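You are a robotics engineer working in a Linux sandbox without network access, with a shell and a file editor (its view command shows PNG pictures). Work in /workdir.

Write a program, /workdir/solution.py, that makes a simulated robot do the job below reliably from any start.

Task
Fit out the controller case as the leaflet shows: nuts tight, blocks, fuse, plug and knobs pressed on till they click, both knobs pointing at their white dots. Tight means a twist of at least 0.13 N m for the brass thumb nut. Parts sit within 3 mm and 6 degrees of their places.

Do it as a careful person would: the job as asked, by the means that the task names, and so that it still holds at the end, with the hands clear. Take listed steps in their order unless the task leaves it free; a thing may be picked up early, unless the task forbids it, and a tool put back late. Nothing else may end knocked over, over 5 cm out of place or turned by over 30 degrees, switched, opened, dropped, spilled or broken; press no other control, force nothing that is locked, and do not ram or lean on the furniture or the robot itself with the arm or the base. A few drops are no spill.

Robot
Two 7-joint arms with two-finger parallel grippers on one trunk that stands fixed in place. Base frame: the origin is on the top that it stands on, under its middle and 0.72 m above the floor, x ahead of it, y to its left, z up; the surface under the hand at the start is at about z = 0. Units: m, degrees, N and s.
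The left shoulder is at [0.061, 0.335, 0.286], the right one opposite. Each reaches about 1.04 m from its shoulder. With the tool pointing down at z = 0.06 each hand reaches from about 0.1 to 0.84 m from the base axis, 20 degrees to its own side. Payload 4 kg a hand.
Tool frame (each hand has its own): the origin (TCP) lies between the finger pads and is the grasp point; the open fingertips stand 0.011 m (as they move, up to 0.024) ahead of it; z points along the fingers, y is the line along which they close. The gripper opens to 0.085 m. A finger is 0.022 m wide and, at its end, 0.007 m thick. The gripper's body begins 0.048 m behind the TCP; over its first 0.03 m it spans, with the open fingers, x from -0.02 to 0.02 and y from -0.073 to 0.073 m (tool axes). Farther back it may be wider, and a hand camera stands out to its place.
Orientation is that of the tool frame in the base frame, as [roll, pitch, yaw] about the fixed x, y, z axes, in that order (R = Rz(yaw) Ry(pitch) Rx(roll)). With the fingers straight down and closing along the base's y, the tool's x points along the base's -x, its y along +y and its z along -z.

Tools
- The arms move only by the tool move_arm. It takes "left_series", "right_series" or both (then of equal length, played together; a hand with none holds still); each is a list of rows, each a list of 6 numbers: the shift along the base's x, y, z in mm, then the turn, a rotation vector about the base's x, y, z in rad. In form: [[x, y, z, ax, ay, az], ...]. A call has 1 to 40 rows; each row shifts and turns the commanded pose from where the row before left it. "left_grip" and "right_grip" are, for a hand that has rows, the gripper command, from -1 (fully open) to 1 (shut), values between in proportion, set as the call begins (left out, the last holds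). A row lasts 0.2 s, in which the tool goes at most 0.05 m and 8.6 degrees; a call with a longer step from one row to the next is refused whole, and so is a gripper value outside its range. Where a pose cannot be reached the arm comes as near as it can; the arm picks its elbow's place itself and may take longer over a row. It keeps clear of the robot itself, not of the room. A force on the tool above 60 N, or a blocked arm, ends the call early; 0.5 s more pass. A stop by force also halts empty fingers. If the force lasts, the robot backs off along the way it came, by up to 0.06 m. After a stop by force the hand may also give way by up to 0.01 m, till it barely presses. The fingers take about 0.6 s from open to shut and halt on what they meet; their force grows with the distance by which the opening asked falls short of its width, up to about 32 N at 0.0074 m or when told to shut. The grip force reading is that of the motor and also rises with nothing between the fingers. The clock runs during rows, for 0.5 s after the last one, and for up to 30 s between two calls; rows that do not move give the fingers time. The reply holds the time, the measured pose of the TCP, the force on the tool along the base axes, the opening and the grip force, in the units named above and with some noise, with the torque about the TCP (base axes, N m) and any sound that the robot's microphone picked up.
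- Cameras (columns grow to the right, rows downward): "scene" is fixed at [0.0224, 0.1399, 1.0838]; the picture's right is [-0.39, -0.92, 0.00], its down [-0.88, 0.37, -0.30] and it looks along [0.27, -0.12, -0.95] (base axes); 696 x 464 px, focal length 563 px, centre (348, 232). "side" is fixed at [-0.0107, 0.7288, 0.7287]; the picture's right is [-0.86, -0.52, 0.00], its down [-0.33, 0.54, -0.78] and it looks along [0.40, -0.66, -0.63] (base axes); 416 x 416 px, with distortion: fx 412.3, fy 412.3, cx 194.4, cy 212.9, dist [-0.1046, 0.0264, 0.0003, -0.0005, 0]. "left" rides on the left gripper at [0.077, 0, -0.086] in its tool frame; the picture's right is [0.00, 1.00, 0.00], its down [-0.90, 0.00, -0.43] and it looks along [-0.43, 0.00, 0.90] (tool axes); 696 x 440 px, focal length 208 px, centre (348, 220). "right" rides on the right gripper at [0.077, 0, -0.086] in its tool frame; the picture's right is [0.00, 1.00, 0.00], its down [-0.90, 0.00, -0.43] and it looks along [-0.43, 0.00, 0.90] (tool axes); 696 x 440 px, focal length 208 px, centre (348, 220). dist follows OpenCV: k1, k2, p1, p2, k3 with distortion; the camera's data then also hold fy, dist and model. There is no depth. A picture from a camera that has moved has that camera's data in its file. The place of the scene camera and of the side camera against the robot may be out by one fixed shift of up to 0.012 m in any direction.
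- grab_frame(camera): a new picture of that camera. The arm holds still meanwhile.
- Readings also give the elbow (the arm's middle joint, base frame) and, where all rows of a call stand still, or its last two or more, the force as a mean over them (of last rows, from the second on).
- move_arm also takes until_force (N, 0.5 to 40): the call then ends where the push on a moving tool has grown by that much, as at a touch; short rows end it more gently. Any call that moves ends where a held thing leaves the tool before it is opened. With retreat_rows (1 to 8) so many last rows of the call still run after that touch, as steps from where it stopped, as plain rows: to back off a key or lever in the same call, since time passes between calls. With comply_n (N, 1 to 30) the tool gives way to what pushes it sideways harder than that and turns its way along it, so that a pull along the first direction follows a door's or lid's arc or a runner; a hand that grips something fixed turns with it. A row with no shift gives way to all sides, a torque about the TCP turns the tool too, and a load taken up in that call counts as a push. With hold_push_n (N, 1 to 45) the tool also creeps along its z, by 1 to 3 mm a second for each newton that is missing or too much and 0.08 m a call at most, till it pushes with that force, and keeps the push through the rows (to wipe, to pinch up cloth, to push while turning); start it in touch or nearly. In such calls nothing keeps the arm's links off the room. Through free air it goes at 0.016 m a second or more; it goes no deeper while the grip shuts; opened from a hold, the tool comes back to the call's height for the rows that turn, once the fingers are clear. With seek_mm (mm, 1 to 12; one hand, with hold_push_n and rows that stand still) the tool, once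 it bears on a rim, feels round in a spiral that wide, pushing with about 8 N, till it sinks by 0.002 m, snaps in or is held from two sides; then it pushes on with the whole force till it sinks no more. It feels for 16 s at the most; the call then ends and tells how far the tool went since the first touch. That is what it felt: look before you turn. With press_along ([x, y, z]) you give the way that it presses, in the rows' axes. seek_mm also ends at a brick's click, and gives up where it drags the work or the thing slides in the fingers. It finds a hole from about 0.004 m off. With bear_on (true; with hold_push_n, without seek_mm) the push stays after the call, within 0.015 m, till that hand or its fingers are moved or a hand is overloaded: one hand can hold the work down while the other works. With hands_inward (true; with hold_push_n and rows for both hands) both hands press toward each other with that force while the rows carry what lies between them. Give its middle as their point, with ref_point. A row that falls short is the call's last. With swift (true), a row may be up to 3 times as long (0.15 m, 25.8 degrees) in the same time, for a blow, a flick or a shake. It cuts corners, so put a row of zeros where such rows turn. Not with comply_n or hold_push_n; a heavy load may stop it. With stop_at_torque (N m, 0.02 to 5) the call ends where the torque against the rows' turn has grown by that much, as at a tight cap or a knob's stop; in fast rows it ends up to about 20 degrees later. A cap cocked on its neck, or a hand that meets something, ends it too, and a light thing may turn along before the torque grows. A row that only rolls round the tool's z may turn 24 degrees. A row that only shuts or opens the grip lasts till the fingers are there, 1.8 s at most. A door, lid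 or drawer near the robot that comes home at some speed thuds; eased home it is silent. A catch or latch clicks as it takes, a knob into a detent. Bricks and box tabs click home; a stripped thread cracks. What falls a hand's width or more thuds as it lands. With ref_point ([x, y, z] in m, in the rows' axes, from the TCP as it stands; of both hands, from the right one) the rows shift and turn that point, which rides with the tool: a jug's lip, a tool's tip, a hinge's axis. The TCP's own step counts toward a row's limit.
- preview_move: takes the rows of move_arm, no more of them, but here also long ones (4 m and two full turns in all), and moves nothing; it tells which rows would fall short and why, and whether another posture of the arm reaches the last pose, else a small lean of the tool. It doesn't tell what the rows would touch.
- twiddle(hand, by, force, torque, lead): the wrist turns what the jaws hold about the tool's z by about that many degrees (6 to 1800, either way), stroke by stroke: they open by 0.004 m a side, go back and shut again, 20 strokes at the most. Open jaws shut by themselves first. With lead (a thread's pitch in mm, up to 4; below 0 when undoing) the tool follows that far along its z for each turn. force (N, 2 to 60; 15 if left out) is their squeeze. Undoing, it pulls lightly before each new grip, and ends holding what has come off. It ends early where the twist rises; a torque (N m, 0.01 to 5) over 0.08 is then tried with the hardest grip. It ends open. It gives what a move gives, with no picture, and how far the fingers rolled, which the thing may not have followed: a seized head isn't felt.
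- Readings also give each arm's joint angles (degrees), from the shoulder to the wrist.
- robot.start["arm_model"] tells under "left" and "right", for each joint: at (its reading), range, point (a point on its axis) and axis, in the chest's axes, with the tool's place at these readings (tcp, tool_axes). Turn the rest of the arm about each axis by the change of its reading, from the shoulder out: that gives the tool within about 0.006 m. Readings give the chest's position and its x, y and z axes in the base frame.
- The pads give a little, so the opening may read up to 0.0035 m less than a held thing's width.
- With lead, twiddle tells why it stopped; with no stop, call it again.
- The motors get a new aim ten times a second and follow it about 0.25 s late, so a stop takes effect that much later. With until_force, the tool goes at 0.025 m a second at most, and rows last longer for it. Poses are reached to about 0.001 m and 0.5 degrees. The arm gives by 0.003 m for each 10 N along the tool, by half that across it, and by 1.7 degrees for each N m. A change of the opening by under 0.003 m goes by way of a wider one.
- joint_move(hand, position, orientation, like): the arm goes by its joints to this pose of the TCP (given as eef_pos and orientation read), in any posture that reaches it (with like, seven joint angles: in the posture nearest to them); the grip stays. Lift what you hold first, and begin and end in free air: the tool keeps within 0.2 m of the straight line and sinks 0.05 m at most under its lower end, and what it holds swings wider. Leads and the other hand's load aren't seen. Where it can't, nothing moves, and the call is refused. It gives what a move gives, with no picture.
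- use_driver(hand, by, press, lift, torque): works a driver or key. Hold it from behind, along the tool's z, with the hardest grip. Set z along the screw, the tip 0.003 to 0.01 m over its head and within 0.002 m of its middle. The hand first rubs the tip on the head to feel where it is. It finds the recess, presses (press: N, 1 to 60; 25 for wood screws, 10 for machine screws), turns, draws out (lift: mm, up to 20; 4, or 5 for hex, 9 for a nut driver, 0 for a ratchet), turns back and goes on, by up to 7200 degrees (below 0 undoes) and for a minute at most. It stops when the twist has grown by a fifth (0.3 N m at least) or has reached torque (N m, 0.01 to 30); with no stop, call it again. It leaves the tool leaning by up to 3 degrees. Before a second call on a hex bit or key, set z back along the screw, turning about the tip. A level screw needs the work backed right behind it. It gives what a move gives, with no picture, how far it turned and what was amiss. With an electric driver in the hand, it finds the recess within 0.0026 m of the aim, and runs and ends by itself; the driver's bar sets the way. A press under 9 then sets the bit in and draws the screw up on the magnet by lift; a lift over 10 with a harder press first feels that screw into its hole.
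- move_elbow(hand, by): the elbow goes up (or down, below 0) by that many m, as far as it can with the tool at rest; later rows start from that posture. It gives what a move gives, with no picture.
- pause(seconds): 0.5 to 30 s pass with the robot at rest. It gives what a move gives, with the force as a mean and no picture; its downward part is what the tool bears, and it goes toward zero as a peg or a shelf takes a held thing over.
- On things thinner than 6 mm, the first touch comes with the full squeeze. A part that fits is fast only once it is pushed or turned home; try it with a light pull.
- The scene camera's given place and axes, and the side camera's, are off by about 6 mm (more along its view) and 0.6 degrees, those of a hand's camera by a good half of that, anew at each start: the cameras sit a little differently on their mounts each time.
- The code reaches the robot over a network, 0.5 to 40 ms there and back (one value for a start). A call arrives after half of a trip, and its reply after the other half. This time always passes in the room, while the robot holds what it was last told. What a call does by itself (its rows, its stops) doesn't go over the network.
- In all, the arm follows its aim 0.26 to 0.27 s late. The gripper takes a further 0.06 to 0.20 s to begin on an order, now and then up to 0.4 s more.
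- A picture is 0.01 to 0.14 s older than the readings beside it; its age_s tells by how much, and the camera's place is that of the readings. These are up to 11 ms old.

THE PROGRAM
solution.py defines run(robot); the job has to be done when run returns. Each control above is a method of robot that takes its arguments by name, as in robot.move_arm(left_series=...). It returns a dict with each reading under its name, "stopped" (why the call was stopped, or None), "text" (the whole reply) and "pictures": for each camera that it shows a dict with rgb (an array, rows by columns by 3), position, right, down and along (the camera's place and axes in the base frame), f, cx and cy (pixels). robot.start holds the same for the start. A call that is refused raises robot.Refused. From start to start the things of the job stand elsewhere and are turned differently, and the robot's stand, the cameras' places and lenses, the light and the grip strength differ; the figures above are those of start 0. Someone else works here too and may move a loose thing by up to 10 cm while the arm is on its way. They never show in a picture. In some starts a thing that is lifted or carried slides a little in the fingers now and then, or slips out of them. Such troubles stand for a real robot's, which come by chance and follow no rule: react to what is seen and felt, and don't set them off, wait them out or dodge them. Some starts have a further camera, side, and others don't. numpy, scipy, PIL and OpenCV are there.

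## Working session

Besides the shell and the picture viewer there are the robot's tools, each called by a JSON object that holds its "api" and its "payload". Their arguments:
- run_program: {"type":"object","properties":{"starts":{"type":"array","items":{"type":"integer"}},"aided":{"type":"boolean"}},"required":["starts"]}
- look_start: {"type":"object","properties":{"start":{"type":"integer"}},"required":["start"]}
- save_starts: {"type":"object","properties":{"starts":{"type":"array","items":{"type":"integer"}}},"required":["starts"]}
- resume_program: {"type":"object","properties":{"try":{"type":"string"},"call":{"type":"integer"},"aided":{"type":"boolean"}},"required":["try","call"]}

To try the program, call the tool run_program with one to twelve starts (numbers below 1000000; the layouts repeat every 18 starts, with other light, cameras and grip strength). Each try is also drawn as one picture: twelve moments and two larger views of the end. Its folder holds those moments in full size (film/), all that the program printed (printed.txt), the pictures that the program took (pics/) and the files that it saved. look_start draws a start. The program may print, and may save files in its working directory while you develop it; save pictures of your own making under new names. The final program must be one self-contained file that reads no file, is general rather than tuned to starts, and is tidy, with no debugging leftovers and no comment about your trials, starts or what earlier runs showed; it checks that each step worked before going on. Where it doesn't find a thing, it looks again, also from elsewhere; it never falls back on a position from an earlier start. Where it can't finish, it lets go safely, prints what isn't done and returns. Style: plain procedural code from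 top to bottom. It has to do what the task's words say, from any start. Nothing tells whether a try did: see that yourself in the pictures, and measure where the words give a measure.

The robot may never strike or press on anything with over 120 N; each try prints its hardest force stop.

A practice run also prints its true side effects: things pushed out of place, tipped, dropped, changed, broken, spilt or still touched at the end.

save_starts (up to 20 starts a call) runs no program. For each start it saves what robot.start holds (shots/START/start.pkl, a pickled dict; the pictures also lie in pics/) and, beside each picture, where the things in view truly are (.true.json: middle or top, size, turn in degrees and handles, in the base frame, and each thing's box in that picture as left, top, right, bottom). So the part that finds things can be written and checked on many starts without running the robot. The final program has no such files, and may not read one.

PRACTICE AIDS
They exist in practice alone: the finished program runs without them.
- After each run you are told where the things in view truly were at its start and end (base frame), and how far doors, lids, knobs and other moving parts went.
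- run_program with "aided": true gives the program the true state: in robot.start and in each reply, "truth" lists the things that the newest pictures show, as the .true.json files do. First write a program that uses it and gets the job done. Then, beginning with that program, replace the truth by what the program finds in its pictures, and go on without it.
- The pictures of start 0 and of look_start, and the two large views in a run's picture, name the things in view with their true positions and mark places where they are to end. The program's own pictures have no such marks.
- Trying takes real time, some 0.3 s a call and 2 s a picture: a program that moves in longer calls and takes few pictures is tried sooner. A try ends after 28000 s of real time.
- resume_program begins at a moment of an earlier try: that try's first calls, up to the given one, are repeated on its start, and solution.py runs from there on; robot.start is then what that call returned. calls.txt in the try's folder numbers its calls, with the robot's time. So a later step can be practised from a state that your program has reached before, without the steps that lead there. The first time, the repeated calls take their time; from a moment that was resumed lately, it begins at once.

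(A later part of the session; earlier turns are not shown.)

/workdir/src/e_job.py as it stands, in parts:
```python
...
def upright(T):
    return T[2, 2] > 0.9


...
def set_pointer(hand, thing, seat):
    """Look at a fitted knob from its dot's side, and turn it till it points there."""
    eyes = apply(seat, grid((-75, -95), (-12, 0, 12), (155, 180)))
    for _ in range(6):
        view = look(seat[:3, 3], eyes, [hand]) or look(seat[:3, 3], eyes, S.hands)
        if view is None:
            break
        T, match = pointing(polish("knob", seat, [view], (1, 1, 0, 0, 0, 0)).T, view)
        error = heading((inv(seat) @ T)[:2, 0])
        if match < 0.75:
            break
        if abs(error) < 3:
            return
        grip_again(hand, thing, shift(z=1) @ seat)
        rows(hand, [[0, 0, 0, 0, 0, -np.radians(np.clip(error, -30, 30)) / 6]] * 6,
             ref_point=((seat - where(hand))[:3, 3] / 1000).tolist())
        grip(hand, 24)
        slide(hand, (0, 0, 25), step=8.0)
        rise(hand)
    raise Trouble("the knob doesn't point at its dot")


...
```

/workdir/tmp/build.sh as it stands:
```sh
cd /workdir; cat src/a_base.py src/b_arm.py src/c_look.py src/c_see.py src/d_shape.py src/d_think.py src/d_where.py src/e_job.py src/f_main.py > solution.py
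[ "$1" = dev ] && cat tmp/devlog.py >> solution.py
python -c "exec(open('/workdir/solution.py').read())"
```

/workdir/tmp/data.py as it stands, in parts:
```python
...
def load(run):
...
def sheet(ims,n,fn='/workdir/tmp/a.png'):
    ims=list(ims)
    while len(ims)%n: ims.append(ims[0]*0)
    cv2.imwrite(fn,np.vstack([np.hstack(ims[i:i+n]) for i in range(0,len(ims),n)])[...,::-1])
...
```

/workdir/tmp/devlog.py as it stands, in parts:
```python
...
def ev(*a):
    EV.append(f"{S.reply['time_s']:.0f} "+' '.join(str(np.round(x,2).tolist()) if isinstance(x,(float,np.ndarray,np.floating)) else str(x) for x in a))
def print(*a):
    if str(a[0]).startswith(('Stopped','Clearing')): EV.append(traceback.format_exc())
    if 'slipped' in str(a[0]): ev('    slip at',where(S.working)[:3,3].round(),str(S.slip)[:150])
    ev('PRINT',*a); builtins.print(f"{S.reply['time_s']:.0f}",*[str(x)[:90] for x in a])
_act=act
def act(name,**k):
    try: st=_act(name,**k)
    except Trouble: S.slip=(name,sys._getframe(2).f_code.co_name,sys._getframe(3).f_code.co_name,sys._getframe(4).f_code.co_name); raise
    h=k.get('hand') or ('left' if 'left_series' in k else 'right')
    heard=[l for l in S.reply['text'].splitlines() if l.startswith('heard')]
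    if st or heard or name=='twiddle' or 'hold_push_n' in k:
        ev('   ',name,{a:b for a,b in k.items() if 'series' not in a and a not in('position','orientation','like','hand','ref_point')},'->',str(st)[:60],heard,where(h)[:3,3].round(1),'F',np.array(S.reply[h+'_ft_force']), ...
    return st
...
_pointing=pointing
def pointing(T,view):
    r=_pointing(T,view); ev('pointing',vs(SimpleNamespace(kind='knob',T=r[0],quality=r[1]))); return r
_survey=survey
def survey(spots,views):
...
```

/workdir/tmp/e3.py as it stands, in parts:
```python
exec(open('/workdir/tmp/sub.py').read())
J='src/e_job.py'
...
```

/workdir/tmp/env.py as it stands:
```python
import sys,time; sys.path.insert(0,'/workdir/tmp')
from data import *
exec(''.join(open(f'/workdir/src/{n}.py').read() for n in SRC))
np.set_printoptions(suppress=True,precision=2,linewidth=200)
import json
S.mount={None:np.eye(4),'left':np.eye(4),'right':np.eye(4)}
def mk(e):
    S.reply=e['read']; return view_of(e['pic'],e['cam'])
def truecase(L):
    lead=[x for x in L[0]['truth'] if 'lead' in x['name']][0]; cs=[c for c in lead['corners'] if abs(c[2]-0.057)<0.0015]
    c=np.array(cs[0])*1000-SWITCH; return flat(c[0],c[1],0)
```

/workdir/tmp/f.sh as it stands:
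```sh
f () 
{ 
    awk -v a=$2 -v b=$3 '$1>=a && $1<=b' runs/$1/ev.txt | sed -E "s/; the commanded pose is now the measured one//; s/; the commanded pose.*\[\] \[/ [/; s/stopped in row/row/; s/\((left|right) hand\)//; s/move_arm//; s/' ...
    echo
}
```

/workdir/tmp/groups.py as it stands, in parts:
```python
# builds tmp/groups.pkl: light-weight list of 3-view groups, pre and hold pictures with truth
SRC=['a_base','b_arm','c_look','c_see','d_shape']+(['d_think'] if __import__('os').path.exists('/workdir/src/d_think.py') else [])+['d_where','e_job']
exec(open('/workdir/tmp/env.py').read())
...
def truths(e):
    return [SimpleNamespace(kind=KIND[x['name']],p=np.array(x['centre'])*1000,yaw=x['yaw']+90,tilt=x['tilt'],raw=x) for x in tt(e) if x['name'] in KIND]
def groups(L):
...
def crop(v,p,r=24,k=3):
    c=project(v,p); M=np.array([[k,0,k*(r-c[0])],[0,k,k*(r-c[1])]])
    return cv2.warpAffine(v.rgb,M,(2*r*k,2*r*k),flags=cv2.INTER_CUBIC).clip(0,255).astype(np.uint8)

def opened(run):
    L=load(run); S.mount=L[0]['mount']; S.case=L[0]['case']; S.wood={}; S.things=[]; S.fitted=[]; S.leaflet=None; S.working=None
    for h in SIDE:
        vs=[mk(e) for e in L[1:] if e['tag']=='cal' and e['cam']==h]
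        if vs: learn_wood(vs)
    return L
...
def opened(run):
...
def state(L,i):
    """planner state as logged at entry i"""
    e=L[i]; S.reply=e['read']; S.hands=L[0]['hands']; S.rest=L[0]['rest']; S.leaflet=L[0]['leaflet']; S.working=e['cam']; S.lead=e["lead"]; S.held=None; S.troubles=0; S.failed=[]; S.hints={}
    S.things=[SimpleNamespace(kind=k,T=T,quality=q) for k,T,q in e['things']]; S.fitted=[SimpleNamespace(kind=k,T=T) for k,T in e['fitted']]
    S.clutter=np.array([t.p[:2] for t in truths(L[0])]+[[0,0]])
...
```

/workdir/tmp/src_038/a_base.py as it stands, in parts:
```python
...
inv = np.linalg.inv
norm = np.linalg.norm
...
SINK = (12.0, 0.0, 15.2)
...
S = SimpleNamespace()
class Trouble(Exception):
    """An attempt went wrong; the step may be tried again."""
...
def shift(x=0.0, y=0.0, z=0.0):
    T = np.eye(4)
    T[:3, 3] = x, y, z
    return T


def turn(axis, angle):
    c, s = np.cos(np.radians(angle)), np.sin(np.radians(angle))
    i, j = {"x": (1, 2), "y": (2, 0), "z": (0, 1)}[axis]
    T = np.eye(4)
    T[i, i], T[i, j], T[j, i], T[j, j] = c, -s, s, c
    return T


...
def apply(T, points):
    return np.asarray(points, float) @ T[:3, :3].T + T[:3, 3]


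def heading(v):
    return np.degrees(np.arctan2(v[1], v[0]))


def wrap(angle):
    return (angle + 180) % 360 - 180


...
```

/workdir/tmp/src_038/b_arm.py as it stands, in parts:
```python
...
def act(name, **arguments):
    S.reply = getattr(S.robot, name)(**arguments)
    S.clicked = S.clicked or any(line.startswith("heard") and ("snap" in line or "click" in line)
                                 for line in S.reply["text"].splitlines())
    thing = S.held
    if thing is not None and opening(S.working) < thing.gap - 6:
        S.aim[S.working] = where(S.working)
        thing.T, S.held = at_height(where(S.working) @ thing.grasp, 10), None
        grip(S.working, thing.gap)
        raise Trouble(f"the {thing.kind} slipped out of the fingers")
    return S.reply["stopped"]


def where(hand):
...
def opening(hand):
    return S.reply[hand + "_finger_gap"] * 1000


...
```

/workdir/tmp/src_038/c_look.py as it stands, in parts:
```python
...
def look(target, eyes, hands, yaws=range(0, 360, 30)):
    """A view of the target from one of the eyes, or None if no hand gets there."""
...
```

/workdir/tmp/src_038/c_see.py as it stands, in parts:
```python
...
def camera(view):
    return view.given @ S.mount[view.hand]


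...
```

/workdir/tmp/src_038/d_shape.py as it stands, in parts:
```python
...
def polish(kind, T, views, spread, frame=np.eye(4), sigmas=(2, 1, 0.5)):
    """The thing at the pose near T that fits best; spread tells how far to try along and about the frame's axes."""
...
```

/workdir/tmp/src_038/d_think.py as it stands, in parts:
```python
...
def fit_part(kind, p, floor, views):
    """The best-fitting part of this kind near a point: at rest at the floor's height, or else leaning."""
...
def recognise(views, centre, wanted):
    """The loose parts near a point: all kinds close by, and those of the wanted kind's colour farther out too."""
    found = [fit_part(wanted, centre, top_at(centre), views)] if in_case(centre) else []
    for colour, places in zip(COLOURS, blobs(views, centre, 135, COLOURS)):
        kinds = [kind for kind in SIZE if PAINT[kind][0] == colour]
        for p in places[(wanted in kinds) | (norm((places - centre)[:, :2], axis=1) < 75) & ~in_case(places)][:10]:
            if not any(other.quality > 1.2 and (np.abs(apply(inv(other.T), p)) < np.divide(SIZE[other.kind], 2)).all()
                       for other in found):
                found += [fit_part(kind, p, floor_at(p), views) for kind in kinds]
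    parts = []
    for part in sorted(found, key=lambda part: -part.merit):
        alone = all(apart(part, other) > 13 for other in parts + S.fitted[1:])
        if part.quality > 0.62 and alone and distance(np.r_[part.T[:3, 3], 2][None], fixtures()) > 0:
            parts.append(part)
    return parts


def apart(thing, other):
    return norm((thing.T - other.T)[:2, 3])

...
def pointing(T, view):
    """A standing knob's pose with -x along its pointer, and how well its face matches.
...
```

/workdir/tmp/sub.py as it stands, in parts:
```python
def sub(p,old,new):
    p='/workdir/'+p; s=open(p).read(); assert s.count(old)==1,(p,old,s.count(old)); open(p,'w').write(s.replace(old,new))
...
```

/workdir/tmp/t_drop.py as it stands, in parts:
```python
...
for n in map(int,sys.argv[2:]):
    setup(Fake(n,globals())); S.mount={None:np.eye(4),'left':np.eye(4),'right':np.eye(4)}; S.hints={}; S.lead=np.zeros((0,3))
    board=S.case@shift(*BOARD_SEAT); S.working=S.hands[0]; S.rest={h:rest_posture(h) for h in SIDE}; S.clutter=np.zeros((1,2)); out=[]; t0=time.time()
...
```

```bash
cd /workdir; export OMP_NUM_THREADS=1 OPENBLAS_NUM_THREADS=1; source tmp/f.sh; f 038_start76 1090 1230; f 038_start88 1110 1290 | grep -v "shut\|until_force\|confirm\|pointing" | cut -c1-150; f 038_start73 1005 1080 | grep -v "shut" | cut -c1-150; cat > tmp/x6.py <<'E'
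exec(open('/workdir/tmp/groups.py').read())
L=opened('038_start76')
ims=[]
for i,e in enumerate(L):
    if i and 1126<e['t']<1170:
        v=mk(e); t=[t for t in truths(e) if t.kind=='plug']
        if t: print(i,e['tag'],t[0].p,t[0].tilt,t[0].yaw,apply(inv(S.case),t[0].p).round(),apply(inv(S.case),camera(v)[:3,3]).round()); ims.append(crop(v,t[0].p,45,3))
sheet(ims[:10],5)
E
python tmp/x6.py
```

```text
1090 inspect plug [433.0, 197.0, 9.0] #106+3 -> plug[433, 197, 9] y-153 t0 q1.26 (err [-0.1, -0.3, 0.0] 1 tilt 0) | others: []
1090 pick plug left lean 0 cost 531 w21 g31 across 117 [-4.0, 0.0, 22.0] e [31.0, 16.0, 4.0]
1102 confirm #109 left lean 0 plug[433, 197, 9] y-155 t0 q1.27 (err [-0.2, -0.5, 0.0] -1 tilt 0) moved [-0.1, -0.2, 0.0] 
1110 shut 26.7 [429.4, 194.4, 31.6]
1125 slip at [474.0, 58.0, 140.0] (joint_move, swing, <genexpr>, travel)
1125 PRINT plug: the plug slipped out of the fingers
1133 height_seen #112 inf plug[474, 56, 50] y0 t0 q0.29 (err [-35.0, -10.7, 9.9] 123 tilt 83) off [3.2, -2.0, 6.9]
1143 inspect plug [470.0, 58.0, 10.0] #113+3 -> None | others: [plug[509, 68, 39] y-167 t86 q0.64 (err [0.1, 0.7, -0.5] -44 tilt 83)]
1155 inspect plug [509.0, 68.0, 39.0] #116+3 -> plug[508, 68, 40] y171 t86 q0.75 (err [-0.5, 0.7, 0.2] -66 tilt 83) | others: []
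1155 plan inf
1155 staging plug None
1155 staging plug None
1155 PRINT plug: no hand can take the plug where it lies
1168 inspect plug [508.0, 68.0, 40.0] #119+3 -> None | others: []
1183 inspect plug [584.0, -185.0, 9.0] #122+3 -> None | others: []
1199 inspect plug [584.0, 202.0, 9.0] #125+3 -> None | others: []
1227 survey 7 leaflet [587.0, 10.0]

1116 slip at [513.0, 127.0, 142.0] (joint_move, swing, <genexpr>, travel)
1116 PRINT knob: the knob slipped out of the fingers
1123 height_seen #95 inf knob[481, -42, 65] y0 t0 q0.16 (err [-85.8, -165.2, 58.5] 176 tilt 90) off [3.5, -1.8, 14.3]
1134 inspect knob [514.0, 127.0, 10.0] #96+3 -> None | others: [knob[395, 210, 10] y10 t180 q0.79 (err [-115.4, -89.2, -0.5] -144 tilt 0)]
1146 inspect knob [395.0, 210.0, 10.0] #99+3 -> None | others: []
1156 inspect knob [510.0, 300.0, 10.0] #102+3 -> knob[510, 299, 10] y154 t0 q1.54 (err [-0.5, 0.4, -0.5] 0 tilt 0) | others: []
1156 pick knob left lean 0 cost -30 w15 g35 across -45 [0.0, 0.0, 22.5] e [0.0, 0.0, 0.0]
1183 check_hold #106 left lean 0 knob[478, -40, 80] y0 t3 q1.29 (err [0.6, 1.2, -2.0] -1 tilt 0) moved [-0.5, 0.0, 0.9] pitch 2.6 believed err [0.7, 0
1199 height_seen #109 0.25 knob[478, -40, 52] y0 t0 q1.49 (err [0.8, -0.5, 1.2] -1 tilt 0) off [0.1, -0.1, 1.0]
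1199 == fit knob
1210 inspect knob [567.0, 123.0, 8.0] #110+3 -> knob[567, 123, 8] y121 t90 q1.36 (err [-0.0, -0.2, 0.5] -63 tilt 90) | others: []
1210 plan inf
1210 staging knob (1484, left, 0, [475.0, 190.0, 7.0], 0.0, -131)
1210 pick knob left lean 0 cost 1484 w15 g35 across 94 [0.0, 0.0, 19.0] e [0.0, 0.0, 0.0]
1255 inspect knob [474.0, 190.0, 8.0] #114+3 -> knob[475, 190, 8] y166 t90 q1.43 (err [-0.1, -0.2, 0.5] -63 tilt 90) | others: []
1255 plan inf
1255 staging knob (169, left, 45, [475.0, 190.0, 12.0], 1.0, -266)
1255 pick knob left lean 45 cost 169 w15 g35 across 139 [-3.6, 0.0, 24.3] e [0.0, 0.0, 0.0]

1011 inspect knob [580.0, -60.0, 10.0] #97+3 -> knob[580, -60, 10] y62 t0 q1.21 (err [-0.2, 0.1, -0.5] 19 tilt 0) | others: []
1011 pick knob right lean 30 cost 98 w15 g35 across 180 [5.9, 0.0, 25.2] e [0.0, 0.0, 0.0]
1025 pointing knob[580, -60, 10] y40 t0 q0.94 (err [0.3, 0.3, -0.5] -3 tilt 0)
1025 confirm #100 right lean 30 knob[580, -60, 10] y59 t0 q1.35 (err [-0.3, -0.4, -0.5] 16 tilt 0) moved [-0.1, -0.5, 0.0] final err [0.3, 0.3, -0.5] 
1025 PRINT knob: the knob points elsewhere than it seemed to
1041 inspect knob [580.0, -60.0, 10.0] #101+3 -> knob[580, -60, 10] y15 t0 q1.28 (err [-0.1, -0.1, -0.5] -28 tilt 0) | others: []
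1041 plan inf
1041 staging knob (91, right, 30, [654.0, -209.0, 9.0], 1.0, -75)
1041 pick knob right lean 30 cost 91 w15 g35 across 45 [-5.9, 0.0, 25.2] e [0.0, 0.0, 0.0]
1052 pointing knob[580, -60, 10] y40 t0 q0.98 (err [0.2, -0.0, -0.5] -3 tilt 0)
1052 confirm #104 right lean 30 knob[580, -60, 10] y20 t0 q1.45 (err [0.2, -0.1, -0.5] -23 tilt 0) moved [0.3, 0.0, 0.0] final err [0.2, -0.0, -0.5] -
1052 PRINT knob: the knob points elsewhere than it seemed to
1060 inspect knob [580.0, -60.0, 10.0] #105+2 -> knob[580, -60, 10] y41 t0 q1.28 (err [-0.3, -0.0, -0.5] -2 tilt 0) | others: []
1060 plan inf
1060 staging knob (144, right, 45, [654.0, -209.0, 10.0], 1.0, -4)
1060 pick knob right lean 45 cost 144 w15 g35 across 0 [-8.9, 0.0, 23.9] e [0.0, 0.0, 0.0]
1070 pointing knob[580, -60, 10] y41 t0 q0.98 (err [0.0, -0.2, -0.5] -2 tilt 0)
1070 confirm #107 right lean 45 knob[580, -60, 10] y43 t0 q1.54 (err [-0.1, -0.1, -0.5] -0 tilt 0) moved [0.2, -0.1, 0.0] final err [0.0, -0.2, -0.5] 

cal 038_start76 [394.92   9.86] 0.07
110 check_seat [509.  67.  40.] 83 237.0 [114.  57.  40.] [139.  71. 227.]
111 check_seat [509.  67.  40.] 83 237.0 [114.  57.  40.] [ 93. -16. 227.]
112 check_seat [509.  67.  40.] 83 237.0 [114.  57.  40.] [ 52. 116. 227.]
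113 side plug [509.  67.  40.] 83 237.0 [114.  57.  40.] [ 26. -19. 277.]
114 side plug [509.  67.  40.] 83 237.0 [114.  57.  40.] [154.  66. 278.]
115 side plug [509.  67.  40.] 83 237.0 [114.  57.  40.] [ 41. 199. 278.]
116 side plug [509.  67.  40.] 83 237.0 [114.  57.  40.] [ 71. 109. 213.]
117 side plug [509.  67.  40.] 83 237.0 [114.  57.  40.] [161.  96. 213.]
118 side plug [509.  67.  40.] 83 237.0 [114.  57.  40.] [149.   6. 212.]
119 side plug [509.  67.  40.] 83 237.0 [114.  57.  40.] [161.  18. 212.]
120 side plug [509.  67.  40.] 83 237.0 [114.  57.  40.] [149. 108. 213.]
121 side plug [509.  67.  40.] 83 237.0 [114.  57.  40.] [ 58.  96. 213.]
```

View /workdir/tmp/a.png

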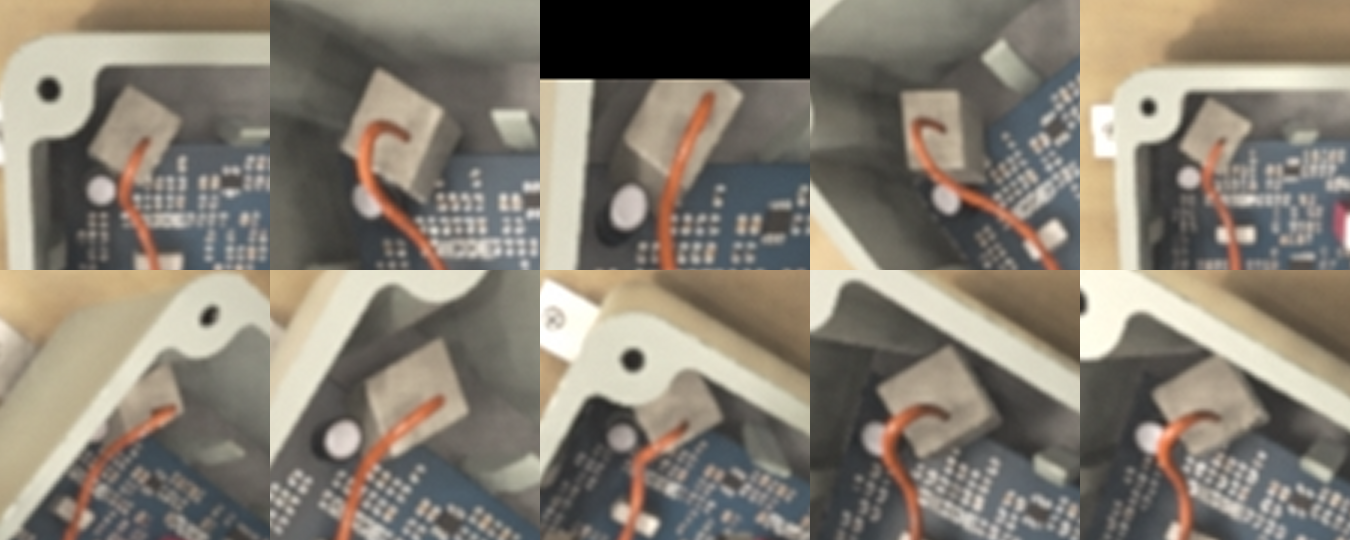

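```bash
cd /workdir; awk '{t=$0} /11(0[6-9]|1[0-9]|2[0-7])\.[0-9]/' runs/038_start76/calls.txt | cut -c1-230 | head -20; grep -h -A3 "pick plug" runs/03[3-8]_*/ev.txt | grep shut | awk '{print $3}' | sort -n | tr '\n' ' '
```

```text
709 1108.7 s move_arm
710 1109.7 s move_arm
711 1112.0 s move_arm
712 1113.6 s move_arm
713 1115.1 s move_arm
714 1124.5 s joint_move
715 1125.4 s move_arm
716 1126.5 s joint_move
717 1127.5 s pause
718 1127.6 s grab_frame
0.1 1.5 1.6 1.6 1.6 1.9 1.9 2.0 12.7 12.9 13.0 13.1 13.2 13.2 13.4 13.4 13.4 13.4 17.5 17.8 18.0 18.0 18.0 18.0 18.1 18.1 18.3 18.4 18.4 18.6 20.6 20.7 20.7 20.8 20.9 20.9 20.9 20.9 21.0 21.0 21.0 21.0 21.0 21.0 21.0 21.0 21.0 21.1 21.1 21.1 21.1 21.2 21.2 21.2 21.2 21.2 21.2 21.2 21.2 21.2 21.2 21.3 21.3 21.3 21.3 21.3 21.4 21.4 21.4 21.4 21.4 21.5 21.5 21.5 21.6 21.7 21.7 21.7 21.9 22.0 23.6 23.8 24.9 25.6 26.7 27.4 27.5 27.6 29.0 
```

```bash
cd /workdir; export OMP_NUM_THREADS=1 OPENBLAS_NUM_THREADS=1; cat > tmp/e4.py <<'E'
exec(open('/workdir/tmp/sub.py').read())
sub('src/b_arm.py','''    if thing is not None and opening(S.working) < thing.gap - 6:
''','''    if thing is not None and opening(S.working) < 8:
''')
sub('src/b_arm.py','''        raise Trouble(f"the {thing.kind} slipped out of the fingers")
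''','''        raise Trouble(f"the {thing.kind} slipped out of the fingers")
    if thing is not None:
        thing.gap = opening(S.working)
''')
E
python tmp/e4.py; sed -i 's/S.hints={}; S.lead/S.hints={}; S.failed=[]; S.lead/' tmp/t_drop.py; (python tmp/t_drop.py 1 0 0 1 8 9 15 > tmp/o1.txt &  python tmp/t_drop.py 2 0 0 1 8 10 17 > tmp/o2.txt; wait); cat tmp/o1.txt tmp/o2.txt | cut -c1-260; for r in runs/03[3-8]_*; do awk -v r=$r '/== fit plug/{p=1} p&&/ shut /&&$3>22.5{print r,$0; n=4} n>0&&/check_hold|PRINT|snap/{print "     ",substr($0,1,130); n-=2}' $r/ev.txt; done
```

```text
0 nu1 nu1 nu3 bl1 bl1 bl1 fu1 kn1 kn1 pl1 29
0 nu1 nu1 nu1 bl1 bl1 bl1 fu1 kn1 kn1 pl1 27
1 nu1 nu1 nu1 bl1 bl1 bl3 fu1 kn1 kn1 pl1 14
8 nu1 nu3 nu1 bl1 bl3 bl1 fu1 kn1 kn3 pl6 33
9 nu1 nu1 nu1 blNONE[-60, -62]t90 bl6 bl1 fu1 kn1 kn1 plNONE[41, 71]t180 16
15 nu1 nu1 nu1 bl1 bl1 bl6 fu1 kn1 kn1 pl1 24
0 nu1 nu1 nu1 bl1 bl1 bl3 fu1 kn1 kn1 pl1 21
0 nu1 nu1 nu1 bl1 bl6 bl3 fu1 kn1 kn1 pl1 25
1 nu1 nu1 nu1 bl6 bl1 bl1 fu1 kn1 kn1 pl1 9
8 nu1 nu1 nu1 bl1 bl1 bl3 fu1 kn1 kn1 pl1 23
10 nu1 nu1 nu1 bl1 bl1 bl1 fu1 kn1 kn1 pl6 32
17 nu1 nu1 nu1 bl3 bl1 bl6 fu1 kn1 kn1 pl1 21
runs/033_start22 1047     shut 27.4 [443.6, 186.1, 30.8]
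      1048 PRINT plug: the fingers didn't close on the plug alone
runs/033_start22 1072     shut 27.5 [446.1, 178.6, 31.5]
      1073 PRINT plug: the fingers didn't close on the plug alone
runs/033_start22 1098     shut 27.6 [450.5, 171.6, 31.1]
      1099 PRINT plug: the fingers didn't close on the plug alone
      1138 check_hold #123 right lean 0 plug[472, 58, 69] y-0 t4 q0.65 (err [1.1, -0.6, -1.0] 1 tilt 6) moved [-0.4, -0.0, -0.4] pitch 4
runs/035_start31 1402     shut 24.9 [203.2, 214.6, 28.2]
      1411 PRINT plug: the plug slipped out of the fingers
      1459 check_hold #37 right lean 0 plug[471, 59, 68] y0 t1 q0.65 (err [-1.3, -1.5, -0.9] 0 tilt 15) moved [-0.2, -0.0, 0.5] pitch -1
runs/036_start43 1116     shut 25.6 [453.5, 196.4, 27.1]
      1173 check_hold #123 left lean 0 plug[471, 58, 67] y0 t1 q1.21 (err [-2.3, 0.2, -3.0] -1 tilt 1) moved [-0.8, -0.0, 1.2] pitch -0.
      1184     move_arm {'hold_push_n': 16, 'seek_mm': 3} -> stopped in row 2 (left hand): it sank and bears again, or is ['heard: snap'
runs/036_start49 1131     shut 23.8 [495.6, 168.1, 30.2]
      1142 check_hold #115 left lean 0 plug[471, 58, 67] y0 t3 q1.11 (err [-3.3, 0.2, -6.2] 9 tilt 48) moved [0.0, -0.0, 1.4] pitch 3.3 
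      1161 PRINT plug: the plug didn't click home
runs/038_start76 1110     shut 26.7 [429.4, 194.4, 31.6]
      1125 PRINT plug: the plug slipped out of the fingers
      1155 PRINT plug: no hand can take the plug where it lies
```

```bash
cd /workdir; export OMP_NUM_THREADS=1 OPENBLAS_NUM_THREADS=1; cat > tmp/t_knob.py <<'E'
exec(open('/workdir/tmp/groups.py').read())
import os
E=[]
for r in sorted(os.listdir('runs')):
    if r[:3] not in sys.argv[1:]: continue
    L=load(r)
    if 'mount' not in L[0]: continue
    S.mount=L[0]['mount']; S.case=L[0]['case']; S.wood=L[0]['wood']
    for g,kind,t,es in groups(L):
        if kind!='knob' or t.tilt>5 or norm(t.p-es[0]['target'])>30 or t.p[2]>20: continue
        state(L,g); vs=[mk(e) for e in es]
        p=fit_part('knob',t.p+(1,1,0),0,vs)
        if not upright(p.T): continue
        ps=[pointing(p.T,v) for v in vs]; err=lambda T: wrap(heading(T[:2,0])-t.yaw)
        E.append((err(p.T),err(max(ps,key=lambda x:x[1])[0]),heading(sum(x[0][:2,0]*max(x[1],0)**4 for x in ps))-t.yaw))
E=np.abs(wrap(np.array(E))); print(len(E)); print(np.sort(E,0)[-8:].round().T, np.median(E,0))
E
(python tmp/t_knob.py 034 036 > tmp/o1.txt 2>&1 &  python tmp/t_knob.py 037 038 > tmp/o2.txt 2>&1; wait); cat tmp/o1.txt tmp/o2.txt
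```

```text
29
[[3. 3. 4. 4. 5. 6. 7. 7.]
 [2. 2. 2. 3. 3. 3. 3. 4.]
 [1. 1. 1. 2. 2. 2. 2. 2.]] [2.17 1.32 0.71]
37
[[ 6.  6.  6.  7.  7.  8.  9. 18.]
 [ 2.  2.  2.  3.  3.  4.  4.  5.]
 [ 2.  2.  2.  2.  2.  3.  3.  3.]] [2.06 1.17 1.1 ]
```

```bash
cd /workdir; export OMP_NUM_THREADS=1 OPENBLAS_NUM_THREADS=1; cat > tmp/e4.py <<'E'
exec(open('/workdir/tmp/sub.py').read())
sub('src/d_think.py','''            parts.append(part)
''','''            parts.append(part)
            if part.kind == "knob" and upright(part.T):
                fits = [pointing(part.T, view) for view in views]
                pointer = sum((inv(part.T) @ T)[:2, 0] * max(match, 0) ** 4 for T, match in fits)
                part.T = part.T @ turn("z", heading(pointer))
''')
E
python tmp/e4.py; cat > tmp/x6.py <<'E'
exec(open('/workdir/tmp/groups.py').read())
import os
R=[]
for r in sorted(os.listdir('runs')):
    if r[:3] not in ('034','036','037','038'): continue
    L=pickle.load(open(f'/workdir/runs/{r}/log.pkl','rb'))
    if 'mount' not in L[0]: continue
    S.mount=L[0]['mount']; S.case=L[0]['case']; S.wood=L[0]['wood']
    with open(f'/workdir/runs/{r}/pics.pkl','rb') as fh:
        for i,e in enumerate(L[1:],1):
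            png=pickle.load(fh)
            if e['tag']=='set_pointer':
                e['pic']['rgb']=cv2.imdecode(png,1); v=mk(e); nk=sum(k=='knob' for k,_ in e['fitted'])
                seat=e['fitted'][0][1]@inv(shift(*SINK))@shift((72,22)[nk],-50,17)
                t=min((t for t in truths(e) if t.kind=='knob'),key=lambda t:norm(t.p-seat[:3,3])); b=[t for t in truths(e) if t.kind=='board']
                T,m=pointing(polish('knob',seat,[v],(1,1,0,0,0,0)).T,v)
                R.append((heading((inv(seat)@T)[:2,0]),wrap(t.yaw-heading(seat[:2,0])),m,L[i+1]['tag']!='set_pointer',nk,apply(inv(seat),camera(v)[:3,3])[1]))
R=np.array(R); d=R[:,0]-R[:,1]; print(len(R),'err mean/sd/min/max',d.mean().round(2),d.std().round(2),d.min().round(1),d.max().round(1))
print('final true',np.sort(R[R[:,3]==1,1]).round().astype(int).tolist()); print('corrected from',R[R[:,3]==0,1].round().tolist()); print('match',np.sort(R[:,2])[:6])
for y in (-12,0,12): s=abs(R[:,5]-y)<6; print(y,s.sum(),d[s].mean().round(2),d[s].std().round(2))
E
python tmp/x6.py
```

```text
65 err mean/sd/min/max -1.17 0.65 -2.8 0.2
final true [-2, -2, -2, -2, -2, -2, -2, -1, -1, -1, -1, -1, -1, 0, 0, 0, 0, 0, 0, 0, 1, 1, 1, 1, 1, 1, 1, 1, 1, 1, 1, 1, 1, 1, 1, 1, 1, 1, 1, 1, 2, 2, 2, 2, 2, 2, 2, 2, 2, 2, 2, 3, 3, 3, 4]
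corrected from [-2.0, -3.0, -3.0, -4.0, 5.0, 5.0, -2.0, -3.0, -15.0, -1.0]
match [0.83 0.83 0.86 0.87 0.88 0.88]
-12 38 -0.97 0.56
0 6 -1.37 0.59
12 21 -1.48 0.67
```

```bash
cd /workdir; python - <<'E'
exec(open('/workdir/tmp/sub.py').read())
sub('src/e_job.py','''    for _ in range(6):
        view = look(seat''','''    for attempt in range(6):
        view = look(seat''')
sub('src/e_job.py','''        if abs(error) < 3:''','''        if abs(error) < 2 + attempt / 3:''')
sub('tmp/devlog.py','''S.slip=(name,''','''S.slip=(name,round(float(S.gap0),1),''')
sub('tmp/devlog.py','''def act(name,**k):
''','''def act(name,**k):
    S.gap0=S.held.gap if S.held else 0
''')
sub('tmp/devlog.py','''r=_pointing(T,view); ev(''','''r=_pointing(T,view)
    if sys._getframe(1).f_code.co_name in('confirm','set_pointer'): ev(''')
sub('tmp/devlog.py','''quality=r[1]))); return r''','''quality=r[1])))
    return r''')
E
sh tmp/build.sh dev; cp -r src tmp/src_039
```

```text
(no output)
```

{"api": "run_program", "payload": {"starts": [90,91,93,94,96,97,102,103], "aided": true}}

```text
start 90: the program ran to its end; ended at 1423 s after 950 calls; force stops 0; side effects: none; picture: runs/039_start90/film.png
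truly, at the start (base frame, m): circuit board middle [0.431, -0.301, 0.018], turned -85.0 degrees; brass thumb nut middle [0.282, 0.323, 0.008], turned -88.0 degrees; brass thumb nut middle [0.379, 0.336, 0.008], turned 110.0 degrees; brass thumb nut middle [0.326, 0.183, 0.008], turned 108.0 degrees; four-way terminal block middle [0.216, 0.226, 0.011], turned -41.0 degrees; three-way terminal block middle [0.381, 0.137, 0.011], turned -152.0 degrees; four-way terminal block middle [0.265, 0.173, 0.011], turned -29.0 degrees; pointer knob middle [0.431, 0.144, 0.01], turned -65.0 degrees; pointer knob middle [0.433, 0.318, 0.01], turned -153.0 degrees; cube fuse middle [0.064, -0.058, 0.011], turned 6.0 degrees; switch plug middle [0.393, 0.214, 0.009], turned 40.0 degrees; folded orange t-shirt middle [0.398, 0.548, 0.029], turned -89.0 degrees; folded orange t-shirt middle [0.405, 0.551, 0.009], turned -91.0 degrees; orange switch lead middle [0.335, 0.132, 0.03]; controller leaflet middle [0.679, 0.01, 0.133], turned -90.0 degrees
truly, at the end (base frame, m): circuit board middle [0.405, 0.01, 0.049], turned -90.0 degrees; brass thumb nut middle [0.365, -0.035, 0.041], turned -137.0 degrees; brass thumb nut middle [0.365, 0.01, 0.041], turned 50.0 degrees; brass thumb nut middle [0.365, 0.055, 0.041], turned 72.0 degrees; four-way terminal block middle [0.324, 0.062, 0.044], turned -90.0 degrees; three-way terminal block middle [0.324, 0.01, 0.044], turned 90.0 degrees; four-way terminal block middle [0.324, -0.042, 0.044], turned -90.0 degrees; pointer knob middle [0.431, 0.144, 0.01], turned -65.0 degrees; pointer knob middle [0.433, 0.318, 0.01], turned -153.0 degrees; cube fuse middle [0.516, 0.006, 0.032], turned 90.0 degrees; switch plug middle [0.393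, 0.214, 0.009], turned 41.0 degrees; folded orange t-shirt middle [0.398, 0.548, 0.029], turned -89.0 degrees; folded orange t-shirt middle [0.405, 0.551, 0.009], turned -91.0 degrees
103 board: the board isn't where it was
1108 fuse: the fuse slipped out of the fingers
1136 fuse: no hand can take the fuse where it lies
1146 fuse: no hand can take the fuse where it lies
1157 fuse: no hand can take the fuse where it lies
1168 fuse: no hand can take the fuse where it lies
1191 fuse: the fingers met something beside the fuse
1202 fuse: no hand can take the fuse where it lies
1212 fuse: no hand can take the fuse where it lies
1248 fuse: the fingers met something beside the fuse
1259 fuse: no hand can take the fuse where it lies
1269 fuse: no hand can take the fuse where it lies
1291 fuse: the fingers met something beside the fuse
1302 fuse: no hand can take the fuse where it lies
1323 fuse: the fingers met something beside the fuse
1334 fuse: no hand can take the fuse where it lies
1355 fuse: the fingers met something beside the fuse
1366 fuse: no hand can take the fuse where it lies
1393 fuse: the fingers met something beside the fuse
1404 fuse: no hand can take the fuse where it lies
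1415 fuse: no hand can take the fuse where it lies
1415 Stopped because the fuse couldn't be fitted. Not fitted: fuse, knob, knob, plug.
wall 1908 MB 366

start 91: the program ran to its end; ended at 1938 s after 1105 calls; force stops 0; side effects: none; picture: runs/039_start91/film.png
truly, at the start (base frame, m): circuit board middle [0.689, -0.728, 0.018], turned -62.0 degrees; brass thumb nut middle [0.518, -0.362, 0.008], turned 97.0 degrees; brass thumb nut middle [0.565, -0.203, 0.008], turned 137.0 degrees; brass thumb nut middle [0.576, -0.134, 0.008], turned -148.0 degrees; four-way terminal block middle [0.477, -0.402, 0.011], turned -63.0 degrees; three-way terminal block middle [0.464, -0.313, 0.011], turned -94.0 degrees; four-way terminal block middle [0.658, -0.276, 0.011], turned -60.0 degrees; pointer knob middle [0.711, -0.222, 0.01], turned -172.0 degrees; pointer knob middle [0.58, -0.06, 0.01], turned -47.0 degrees; cube fuse middle [0.941, -0.615, 0.011], turned -125.0 degrees; switch plug middle [0.663, -0.211, 0.009], turned -17.0 degrees; folded orange t-shirt middle [0.319, -0.038, 0.029], turned -44.0 degrees; folded orange t-shirt middle [0.321, -0.031, 0.009], turned -46.0 degrees; orange switch lead middle [0.607, -0.344, 0.045]
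truly, at the end (base frame, m): circuit board middle [0.703, -0.414, 0.049], turned -45.0 degrees; brass thumb nut middle [0.675, -0.442, 0.041], turned 62.0 degrees; brass thumb nut middle [0.643, -0.41, 0.041], turned 19.0 degrees; brass thumb nut middle [0.707, -0.474, 0.041], turned -146.0 degrees; four-way terminal block middle [0.609, -0.434, 0.044], turned -45.0 degrees; three-way terminal block middle [0.646, -0.471, 0.044], turned -45.0 degrees; four-way terminal block middle [0.682, -0.508, 0.044], turned -45.0 degrees; pointer knob middle [0.789, -0.398, 0.051], turned -44.0 degrees; pointer knob middle [0.754, -0.433, 0.051], turned -44.0 degrees; cube fuse middle [0.754, -0.363, 0.044], turned -44.0 degrees; switch plug middle [0.716, -0.333, 0.042], turned -44.0 degrees; folded orange t-shirt middle [0.319, -0.038, 0.029], turned -44.0 degrees; orange switch lead middle [0.613, -0.381, 0.067]; folded orange t-shirt middle [0.321, -0.031, 0.009], turned -46.0 degrees
truly, parts that move: second ball valve lever turns from 90 (shut) to 0 (open) degrees: -0 at the start, -0 to -0 on the way, -0 at the end
126 nut: the nut slipped out of the fingers
696 nut: the nut slipped out of the fingers
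  c /= stddev[:, None]
  c /= stddev[None, :]
1118 nut: no hand can take the nut where it lies
1130 nut: no hand can take the nut where it lies
1140 nut: no hand can take the nut where it lies
1152 nut: no hand can take the nut where it lies
1444 block4: the block4 slipped out of the fingers
1934 The case is fitted out.
wall 5059 MB 324

start 93: the program ran to its end; ended at 1028 s after 628 calls; force stops 0; side effects: none; picture: runs/039_start93/film.png
truly, at the start (base frame, m): circuit board middle [0.384, -0.3, 0.018], turned -174.0 degrees; brass thumb nut middle [0.227, 0.247, 0.008], turned 52.0 degrees; brass thumb nut middle [0.328, 0.297, 0.008], turned -7.0 degrees; brass thumb nut middle [0.441, 0.236, 0.008], turned 128.0 degrees; four-way terminal block middle [0.179, 0.174, 0.011], turned -51.0 degrees; three-way terminal block middle [0.349, 0.232, 0.011], turned -2.0 degrees; four-way terminal block middle [0.387, 0.284, 0.011], turned 80.0 degrees; pointer knob middle [0.432, 0.292, 0.01], turned 144.0 degrees; pointer knob middle [0.556, 0.297, 0.01], turned -29.0 degrees; cube fuse middle [0.205, -0.359, 0.011], turned 128.0 degrees; switch plug middle [0.393, 0.214, 0.009], turned 74.0 degrees; orange switch lead middle [0.35, 0.134, 0.03]; controller leaflet middle [0.656, -0.051, 0.133], turned -86.0 degrees; folded orange t-shirt middle [0.399, 0.548, 0.029], turned -89.0 degrees; folded orange t-shirt middle [0.406, 0.551, 0.009], turned -91.0 degrees
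truly, at the end (base frame, m): circuit board middle [0.405, 0.01, 0.049], turned -90.0 degrees; brass thumb nut middle [0.365, 0.055, 0.041], turned 7.0 degrees; brass thumb nut middle [0.365, -0.035, 0.041], turned -33.0 degrees; brass thumb nut middle [0.365, 0.01, 0.041], turned 106.0 degrees; four-way terminal block middle [0.324, 0.062, 0.044], turned -90.0 degrees; three-way terminal block middle [0.324, 0.01, 0.044], turned -90.0 degrees; four-way terminal block middle [0.324, -0.042, 0.044], turned 90.0 degrees; pointer knob middle [0.477, -0.04, 0.051], turned -88.0 degrees; pointer knob middle [0.427, -0.04, 0.051], turned -89.0 degrees; cube fuse middle [0.477, 0.011, 0.045], turned -91.0 degrees; switch plug middle [0.471, 0.058, 0.042], turned -90.0 degrees; folded orange t-shirt middle [0.399, 0.548, 0.029], turned -89.0 degrees; folded orange t-shirt middle [0.406, 0.551, 0.009], turned -91.0 degrees
1022 The case is fitted out.
wall 1325 MB 386

start 94: the program ran to its end; ended at 1164 s after 731 calls; force stops 0; side effects: none; picture: runs/039_start94/film.png
truly, at the start (base frame, m): circuit board middle [0.381, -0.238, 0.018], turned 161.0 degrees; brass thumb nut middle [0.289, 0.21, 0.008], turned -54.0 degrees; brass thumb nut middle [0.305, 0.351, 0.008], turned -38.0 degrees; brass thumb nut middle [0.28, 0.303, 0.008], turned 165.0 degrees; four-way terminal block middle [0.184, 0.31, 0.011], turned -136.0 degrees; three-way terminal block middle [0.364, 0.233, 0.011], turned 12.0 degrees; four-way terminal block middle [0.525, 0.191, 0.011], turned -110.0 degrees; pointer knob middle [0.6, 0.282, 0.01], turned -129.0 degrees; pointer knob middle [0.518, 0.248, 0.01], turned 111.0 degrees; cube fuse middle [0.154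, -0.143, 0.011], turned 147.0 degrees; switch plug middle [0.462, 0.15, 0.009], turned 100.0 degrees; orange switch lead middle [0.381, 0.128, 0.046]; folded orange t-shirt middle [0.399, 0.548, 0.029], turned -89.0 degrees; folded orange t-shirt middle [0.406, 0.551, 0.009], turned -91.0 degrees; controller leaflet middle [0.679, 0.01, 0.133], turned -90.0 degrees
truly, at the end (base frame, m): circuit board middle [0.405, 0.01, 0.049], turned -90.0 degrees; brass thumb nut middle [0.365, -0.035, 0.041], turned -87.0 degrees; brass thumb nut middle [0.365, 0.01, 0.041], turned -74.0 degrees; brass thumb nut middle [0.365, 0.055, 0.041], turned 143.0 degrees; four-way terminal block middle [0.324, 0.062, 0.044], turned 90.0 degrees; three-way terminal block middle [0.324, 0.01, 0.044], turned 90.0 degrees; four-way terminal block middle [0.324, -0.042, 0.044], turned -90.0 degrees; pointer knob middle [0.427, -0.04, 0.051], turned -87.0 degrees; pointer knob middle [0.477, -0.039, 0.051], turned -89.0 degrees; cube fuse middle [0.477, 0.01, 0.044], turned -91.0 degrees; switch plug middle [0.471, 0.058, 0.042], turned -90.0 degrees; folded orange t-shirt middle [0.399, 0.548, 0.029], turned -89.0 degrees; folded orange t-shirt middle [0.406, 0.551, 0.009], turned -91.0 degrees
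truly, parts that move: second ball valve lever turns from 90 (shut) to 0 (open) degrees: -0 at the start, -0 to -0 on the way, -0 at the end
144 board: the board doesn't go over the studs
  c /= stddev[:, None]
  c /= stddev[None, :]
1102 plug: the fingers didn't close on the plug alone
1158 The case is fitted out.
wall 1553 MB 378

start 96: the program ran to its end; ended at 1419 s after 869 calls; force stops 0; side effects: none; picture: runs/039_start96/film.png
truly, at the start (base frame, m): circuit board middle [0.272, -0.184, 0.018], turned -81.0 degrees; brass thumb nut middle [0.243, 0.218, 0.008], turned -113.0 degrees; brass thumb nut middle [0.398, 0.297, 0.008], turned 86.0 degrees; brass thumb nut middle [0.481, 0.294, 0.008], turned -154.0 degrees; four-way terminal block middle [0.181, 0.197, 0.011], turned -132.0 degrees; three-way terminal block middle [0.302, 0.243, 0.011], turned -110.0 degrees; four-way terminal block middle [0.422, 0.211, 0.011], turned -97.0 degrees; pointer knob middle [0.48, 0.237, 0.01], turned 77.0 degrees; pointer knob middle [0.377, 0.243, 0.01], turned -173.0 degrees; cube fuse middle [0.318, -0.33, 0.011], turned -110.0 degrees; switch plug middle [0.462, 0.137, 0.009], turned 141.0 degrees; orange switch lead middle [0.371, 0.13, 0.038]; folded orange t-shirt middle [0.398, 0.548, 0.029], turned -89.0 degrees; folded orange t-shirt middle [0.405, 0.551, 0.009], turned -91.0 degrees; controller leaflet middle [0.656, -0.08, 0.133], turned -92.0 degrees
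truly, at the end (base frame, m): circuit board middle [0.405, 0.01, 0.049], turned -90.0 degrees; brass thumb nut middle [0.365, 0.055, 0.041], turned -51.0 degrees; brass thumb nut middle [0.365, 0.01, 0.041], turned 38.0 degrees; brass thumb nut middle [0.365, -0.035, 0.041], turned 129.0 degrees; four-way terminal block middle [0.324, -0.042, 0.044], turned 90.0 degrees; three-way terminal block middle [0.324, 0.01, 0.044], turned -90.0 degrees; four-way terminal block middle [0.324, 0.062, 0.044], turned -90.0 degrees; pointer knob middle [0.427, -0.04, 0.051], turned -89.0 degrees; pointer knob middle [0.477, -0.04, 0.051], turned -89.0 degrees; cube fuse middle [0.477, 0.01, 0.044], turned -91.0 degrees; switch plug middle [0.471, 0.058, 0.042], turned -91.0 degrees; folded orange t-shirt middle [0.398, 0.548, 0.029], turned -89.0 degrees; folded orange t-shirt middle [0.405, 0.551, 0.009], turned -91.0 degrees
328 nut: the nut isn't where it was
  c /= stddev[:, None]
  c /= stddev[None, :]
1414 The case is fitted out.
wall 1863 MB 378

start 97: the program ran to its end; ended at 2468 s after 1371 calls; force stops 0; side effects: none; picture: runs/039_start97/film.png
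truly, at the start (base frame, m): circuit board middle [0.226, -0.376, 0.018], turned -11.0 degrees; brass thumb nut middle [0.311, 0.347, 0.008], turned -123.0 degrees; brass thumb nut middle [0.35, 0.303, 0.008], turned 74.0 degrees; brass thumb nut middle [0.344, 0.189, 0.008], turned -148.0 degrees; four-way terminal block middle [0.249, 0.152, 0.011], turned 8.0 degrees; three-way terminal block middle [0.268, 0.232, 0.011], turned -46.0 degrees; four-way terminal block middle [0.429, 0.138, 0.011], turned 139.0 degrees; pointer knob middle [0.547, 0.226, 0.01], turned 26.0 degrees; pointer knob middle [0.608, 0.247, 0.01], turned -159.0 degrees; cube fuse middle [0.44, -0.251, 0.011], turned 132.0 degrees; switch plug middle [0.456, 0.183, 0.007], turned 9.0 degrees; orange switch lead middle [0.354, 0.149, 0.042]; folded orange t-shirt middle [0.399, 0.548, 0.029], turned -89.0 degrees; controller leaflet middle [0.677, -0.008, 0.133], turned -88.0 degrees; folded orange t-shirt middle [0.406, 0.551, 0.009], turned -91.0 degrees
truly, at the end (base frame, m): circuit board middle [0.405, 0.01, 0.049], turned -90.0 degrees; brass thumb nut middle [0.365, 0.055, 0.041], turned -73.0 degrees; brass thumb nut middle [0.365, 0.01, 0.041], turned 32.0 degrees; brass thumb nut middle [0.365, -0.035, 0.041], turned 179.0 degrees; four-way terminal block middle [0.324, -0.042, 0.044], turned -90.0 degrees; three-way terminal block middle [0.324, 0.01, 0.044], turned -90.0 degrees; four-way terminal block middle [0.323, 0.062, 0.044], turned -89.0 degrees; pointer knob middle [0.477, -0.04, 0.051], turned -90.0 degrees; pointer knob middle [0.427, -0.04, 0.051], turned -88.0 degrees; cube fuse middle [0.477, 0.011, 0.044], turned 90.0 degrees; switch plug middle [0.236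, 0.217, 0.012], turned 102.0 degrees; folded orange t-shirt middle [0.399, 0.548, 0.029], turned -89.0 degrees; folded orange t-shirt middle [0.406, 0.551, 0.009], turned -91.0 degrees
121 board: the board slipped out of the fingers
438 nut: the nut isn't where it was
477 nut: the nut slipped out of the fingers
  c /= stddev[:, None]
  c /= stddev[None, :]
1456 plug: the plug isn't where it was
1534 plug: the fingers didn't close on the plug alone
1683 plug: the plug has shifted in the fingers
1803 plug: the plug isn't where it was
1850 plug: the plug slipped out of the fingers
2092 plug: the plug isn't where it was
2405 plug: the plug isn't where it was
2451 plug: the plug has shifted in the fingers
2451 Stopped because the plug couldn't be fitted. Not fitted: plug.
wall 3335 MB 366

start 102: the program ran to its end; ended at 1067 s after 649 calls; force stops 0; side effects: none; picture: runs/039_start102/film.png
truly, at the start (base frame, m): circuit board middle [0.401, -0.288, 0.018], turned -171.0 degrees; brass thumb nut middle [0.155, 0.218, 0.008], turned -40.0 degrees; brass thumb nut middle [0.454, 0.292, 0.008], turned 141.0 degrees; brass thumb nut middle [0.345, 0.342, 0.008], turned 118.0 degrees; four-way terminal block middle [0.214, 0.238, 0.011], turned -84.0 degrees; three-way terminal block middle [0.259, 0.229, 0.011], turned -87.0 degrees; four-way terminal block middle [0.478, 0.209, 0.011], turned -67.0 degrees; pointer knob middle [0.401, 0.284, 0.01], turned -97.0 degrees; pointer knob middle [0.397, 0.331, 0.01], turned 130.0 degrees; cube fuse middle [0.283, -0.287, 0.011], turned 178.0 degrees; switch plug middle [0.466, 0.137, 0.009], turned 55.0 degrees; folded orange t-shirt middle [0.399, 0.548, 0.029], turned -89.0 degrees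; folded orange t-shirt middle [0.406, 0.551, 0.009], turned -91.0 degrees; orange switch lead middle [0.377, 0.101, 0.038]; controller leaflet middle [0.655, 0.064, 0.133], turned -91.0 degrees
truly, at the end (base frame, m): circuit board middle [0.405, 0.01, 0.049], turned -90.0 degrees; brass thumb nut middle [0.365, 0.055, 0.041], turned -101.0 degrees; brass thumb nut middle [0.365, 0.01, 0.041], turned 113.0 degrees; brass thumb nut middle [0.365, -0.035, 0.041], turned 44.0 degrees; four-way terminal block middle [0.324, -0.042, 0.044], turned -90.0 degrees; three-way terminal block middle [0.324, 0.01, 0.044], turned -90.0 degrees; four-way terminal block middle [0.324, 0.062, 0.044], turned -90.0 degrees; pointer knob middle [0.477, -0.04, 0.051], turned -89.0 degrees; pointer knob middle [0.427, -0.04, 0.051], turned -88.0 degrees; cube fuse middle [0.477, 0.011, 0.044], turned 90.0 degrees; switch plug middle [0.471, 0.058, 0.042], turned -90.0 degrees; folded orange t-shirt middle [0.399, 0.548, 0.029], turned -89.0 degrees; folded orange t-shirt middle [0.406, 0.551, 0.009], turned -91.0 degrees
1062 The case is fitted out.
wall 1373 MB 383

start 103: the program ran to its end; ended at 1088 s after 662 calls; force stops 0; side effects: none; picture: runs/039_start103/film.png
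truly, at the start (base frame, m): circuit board middle [0.382, -0.286, 0.018], turned 16.0 degrees; brass thumb nut middle [0.221, 0.25, 0.008], turned 106.0 degrees; brass thumb nut middle [0.318, 0.194, 0.008], turned 116.0 degrees; brass thumb nut middle [0.49, 0.276, 0.008], turned -81.0 degrees; four-way terminal block middle [0.339, 0.13, 0.011], turned 103.0 degrees; three-way terminal block middle [0.228, 0.211, 0.011], turned -17.0 degrees; four-way terminal block middle [0.43, 0.257, 0.011], turned -59.0 degrees; pointer knob middle [0.502, 0.235, 0.01], turned -112.0 degrees; pointer knob middle [0.388, 0.222, 0.01], turned 160.0 degrees; cube fuse middle [0.075, -0.192, 0.011], turned 23.0 degrees; switch plug middle [0.496, 0.178, 0.009], turned -172.0 degrees; orange switch lead middle [0.381, 0.136, 0.044]; folded orange t-shirt middle [0.399, 0.548, 0.029], turned -89.0 degrees; folded orange t-shirt middle [0.406, 0.551, 0.009], turned -91.0 degrees; controller leaflet middle [0.679, 0.01, 0.133], turned -90.0 degrees
truly, at the end (base frame, m): circuit board middle [0.405, 0.01, 0.049], turned -90.0 degrees; brass thumb nut middle [0.365, 0.055, 0.041], turned 104.0 degrees; brass thumb nut middle [0.365, -0.035, 0.041], turned 68.0 degrees; brass thumb nut middle [0.365, 0.01, 0.041], turned -151.0 degrees; four-way terminal block middle [0.324, -0.042, 0.044], turned 90.0 degrees; three-way terminal block middle [0.324, 0.01, 0.044], turned -90.0 degrees; four-way terminal block middle [0.324, 0.062, 0.044], turned -90.0 degrees; pointer knob middle [0.427, -0.04, 0.051], turned -88.0 degrees; pointer knob middle [0.477, -0.04, 0.051], turned -91.0 degrees; cube fuse middle [0.477, 0.011, 0.045], turned 90.0 degrees; switch plug middle [0.47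, 0.058, 0.043], turned -90.0 degrees; folded orange t-shirt middle [0.399, 0.548, 0.029], turned -89.0 degrees; folded orange t-shirt middle [0.406, 0.551, 0.009], turned -91.0 degrees
truly, parts that move: second ball valve lever turns from 90 (shut) to 0 (open) degrees: -0 at the start, -0 to -0 on the way, -0 at the end
  c /= stddev[:, None]
  c /= stddev[None, :]
1081 The case is fitted out.
wall 1408 MB 383
```

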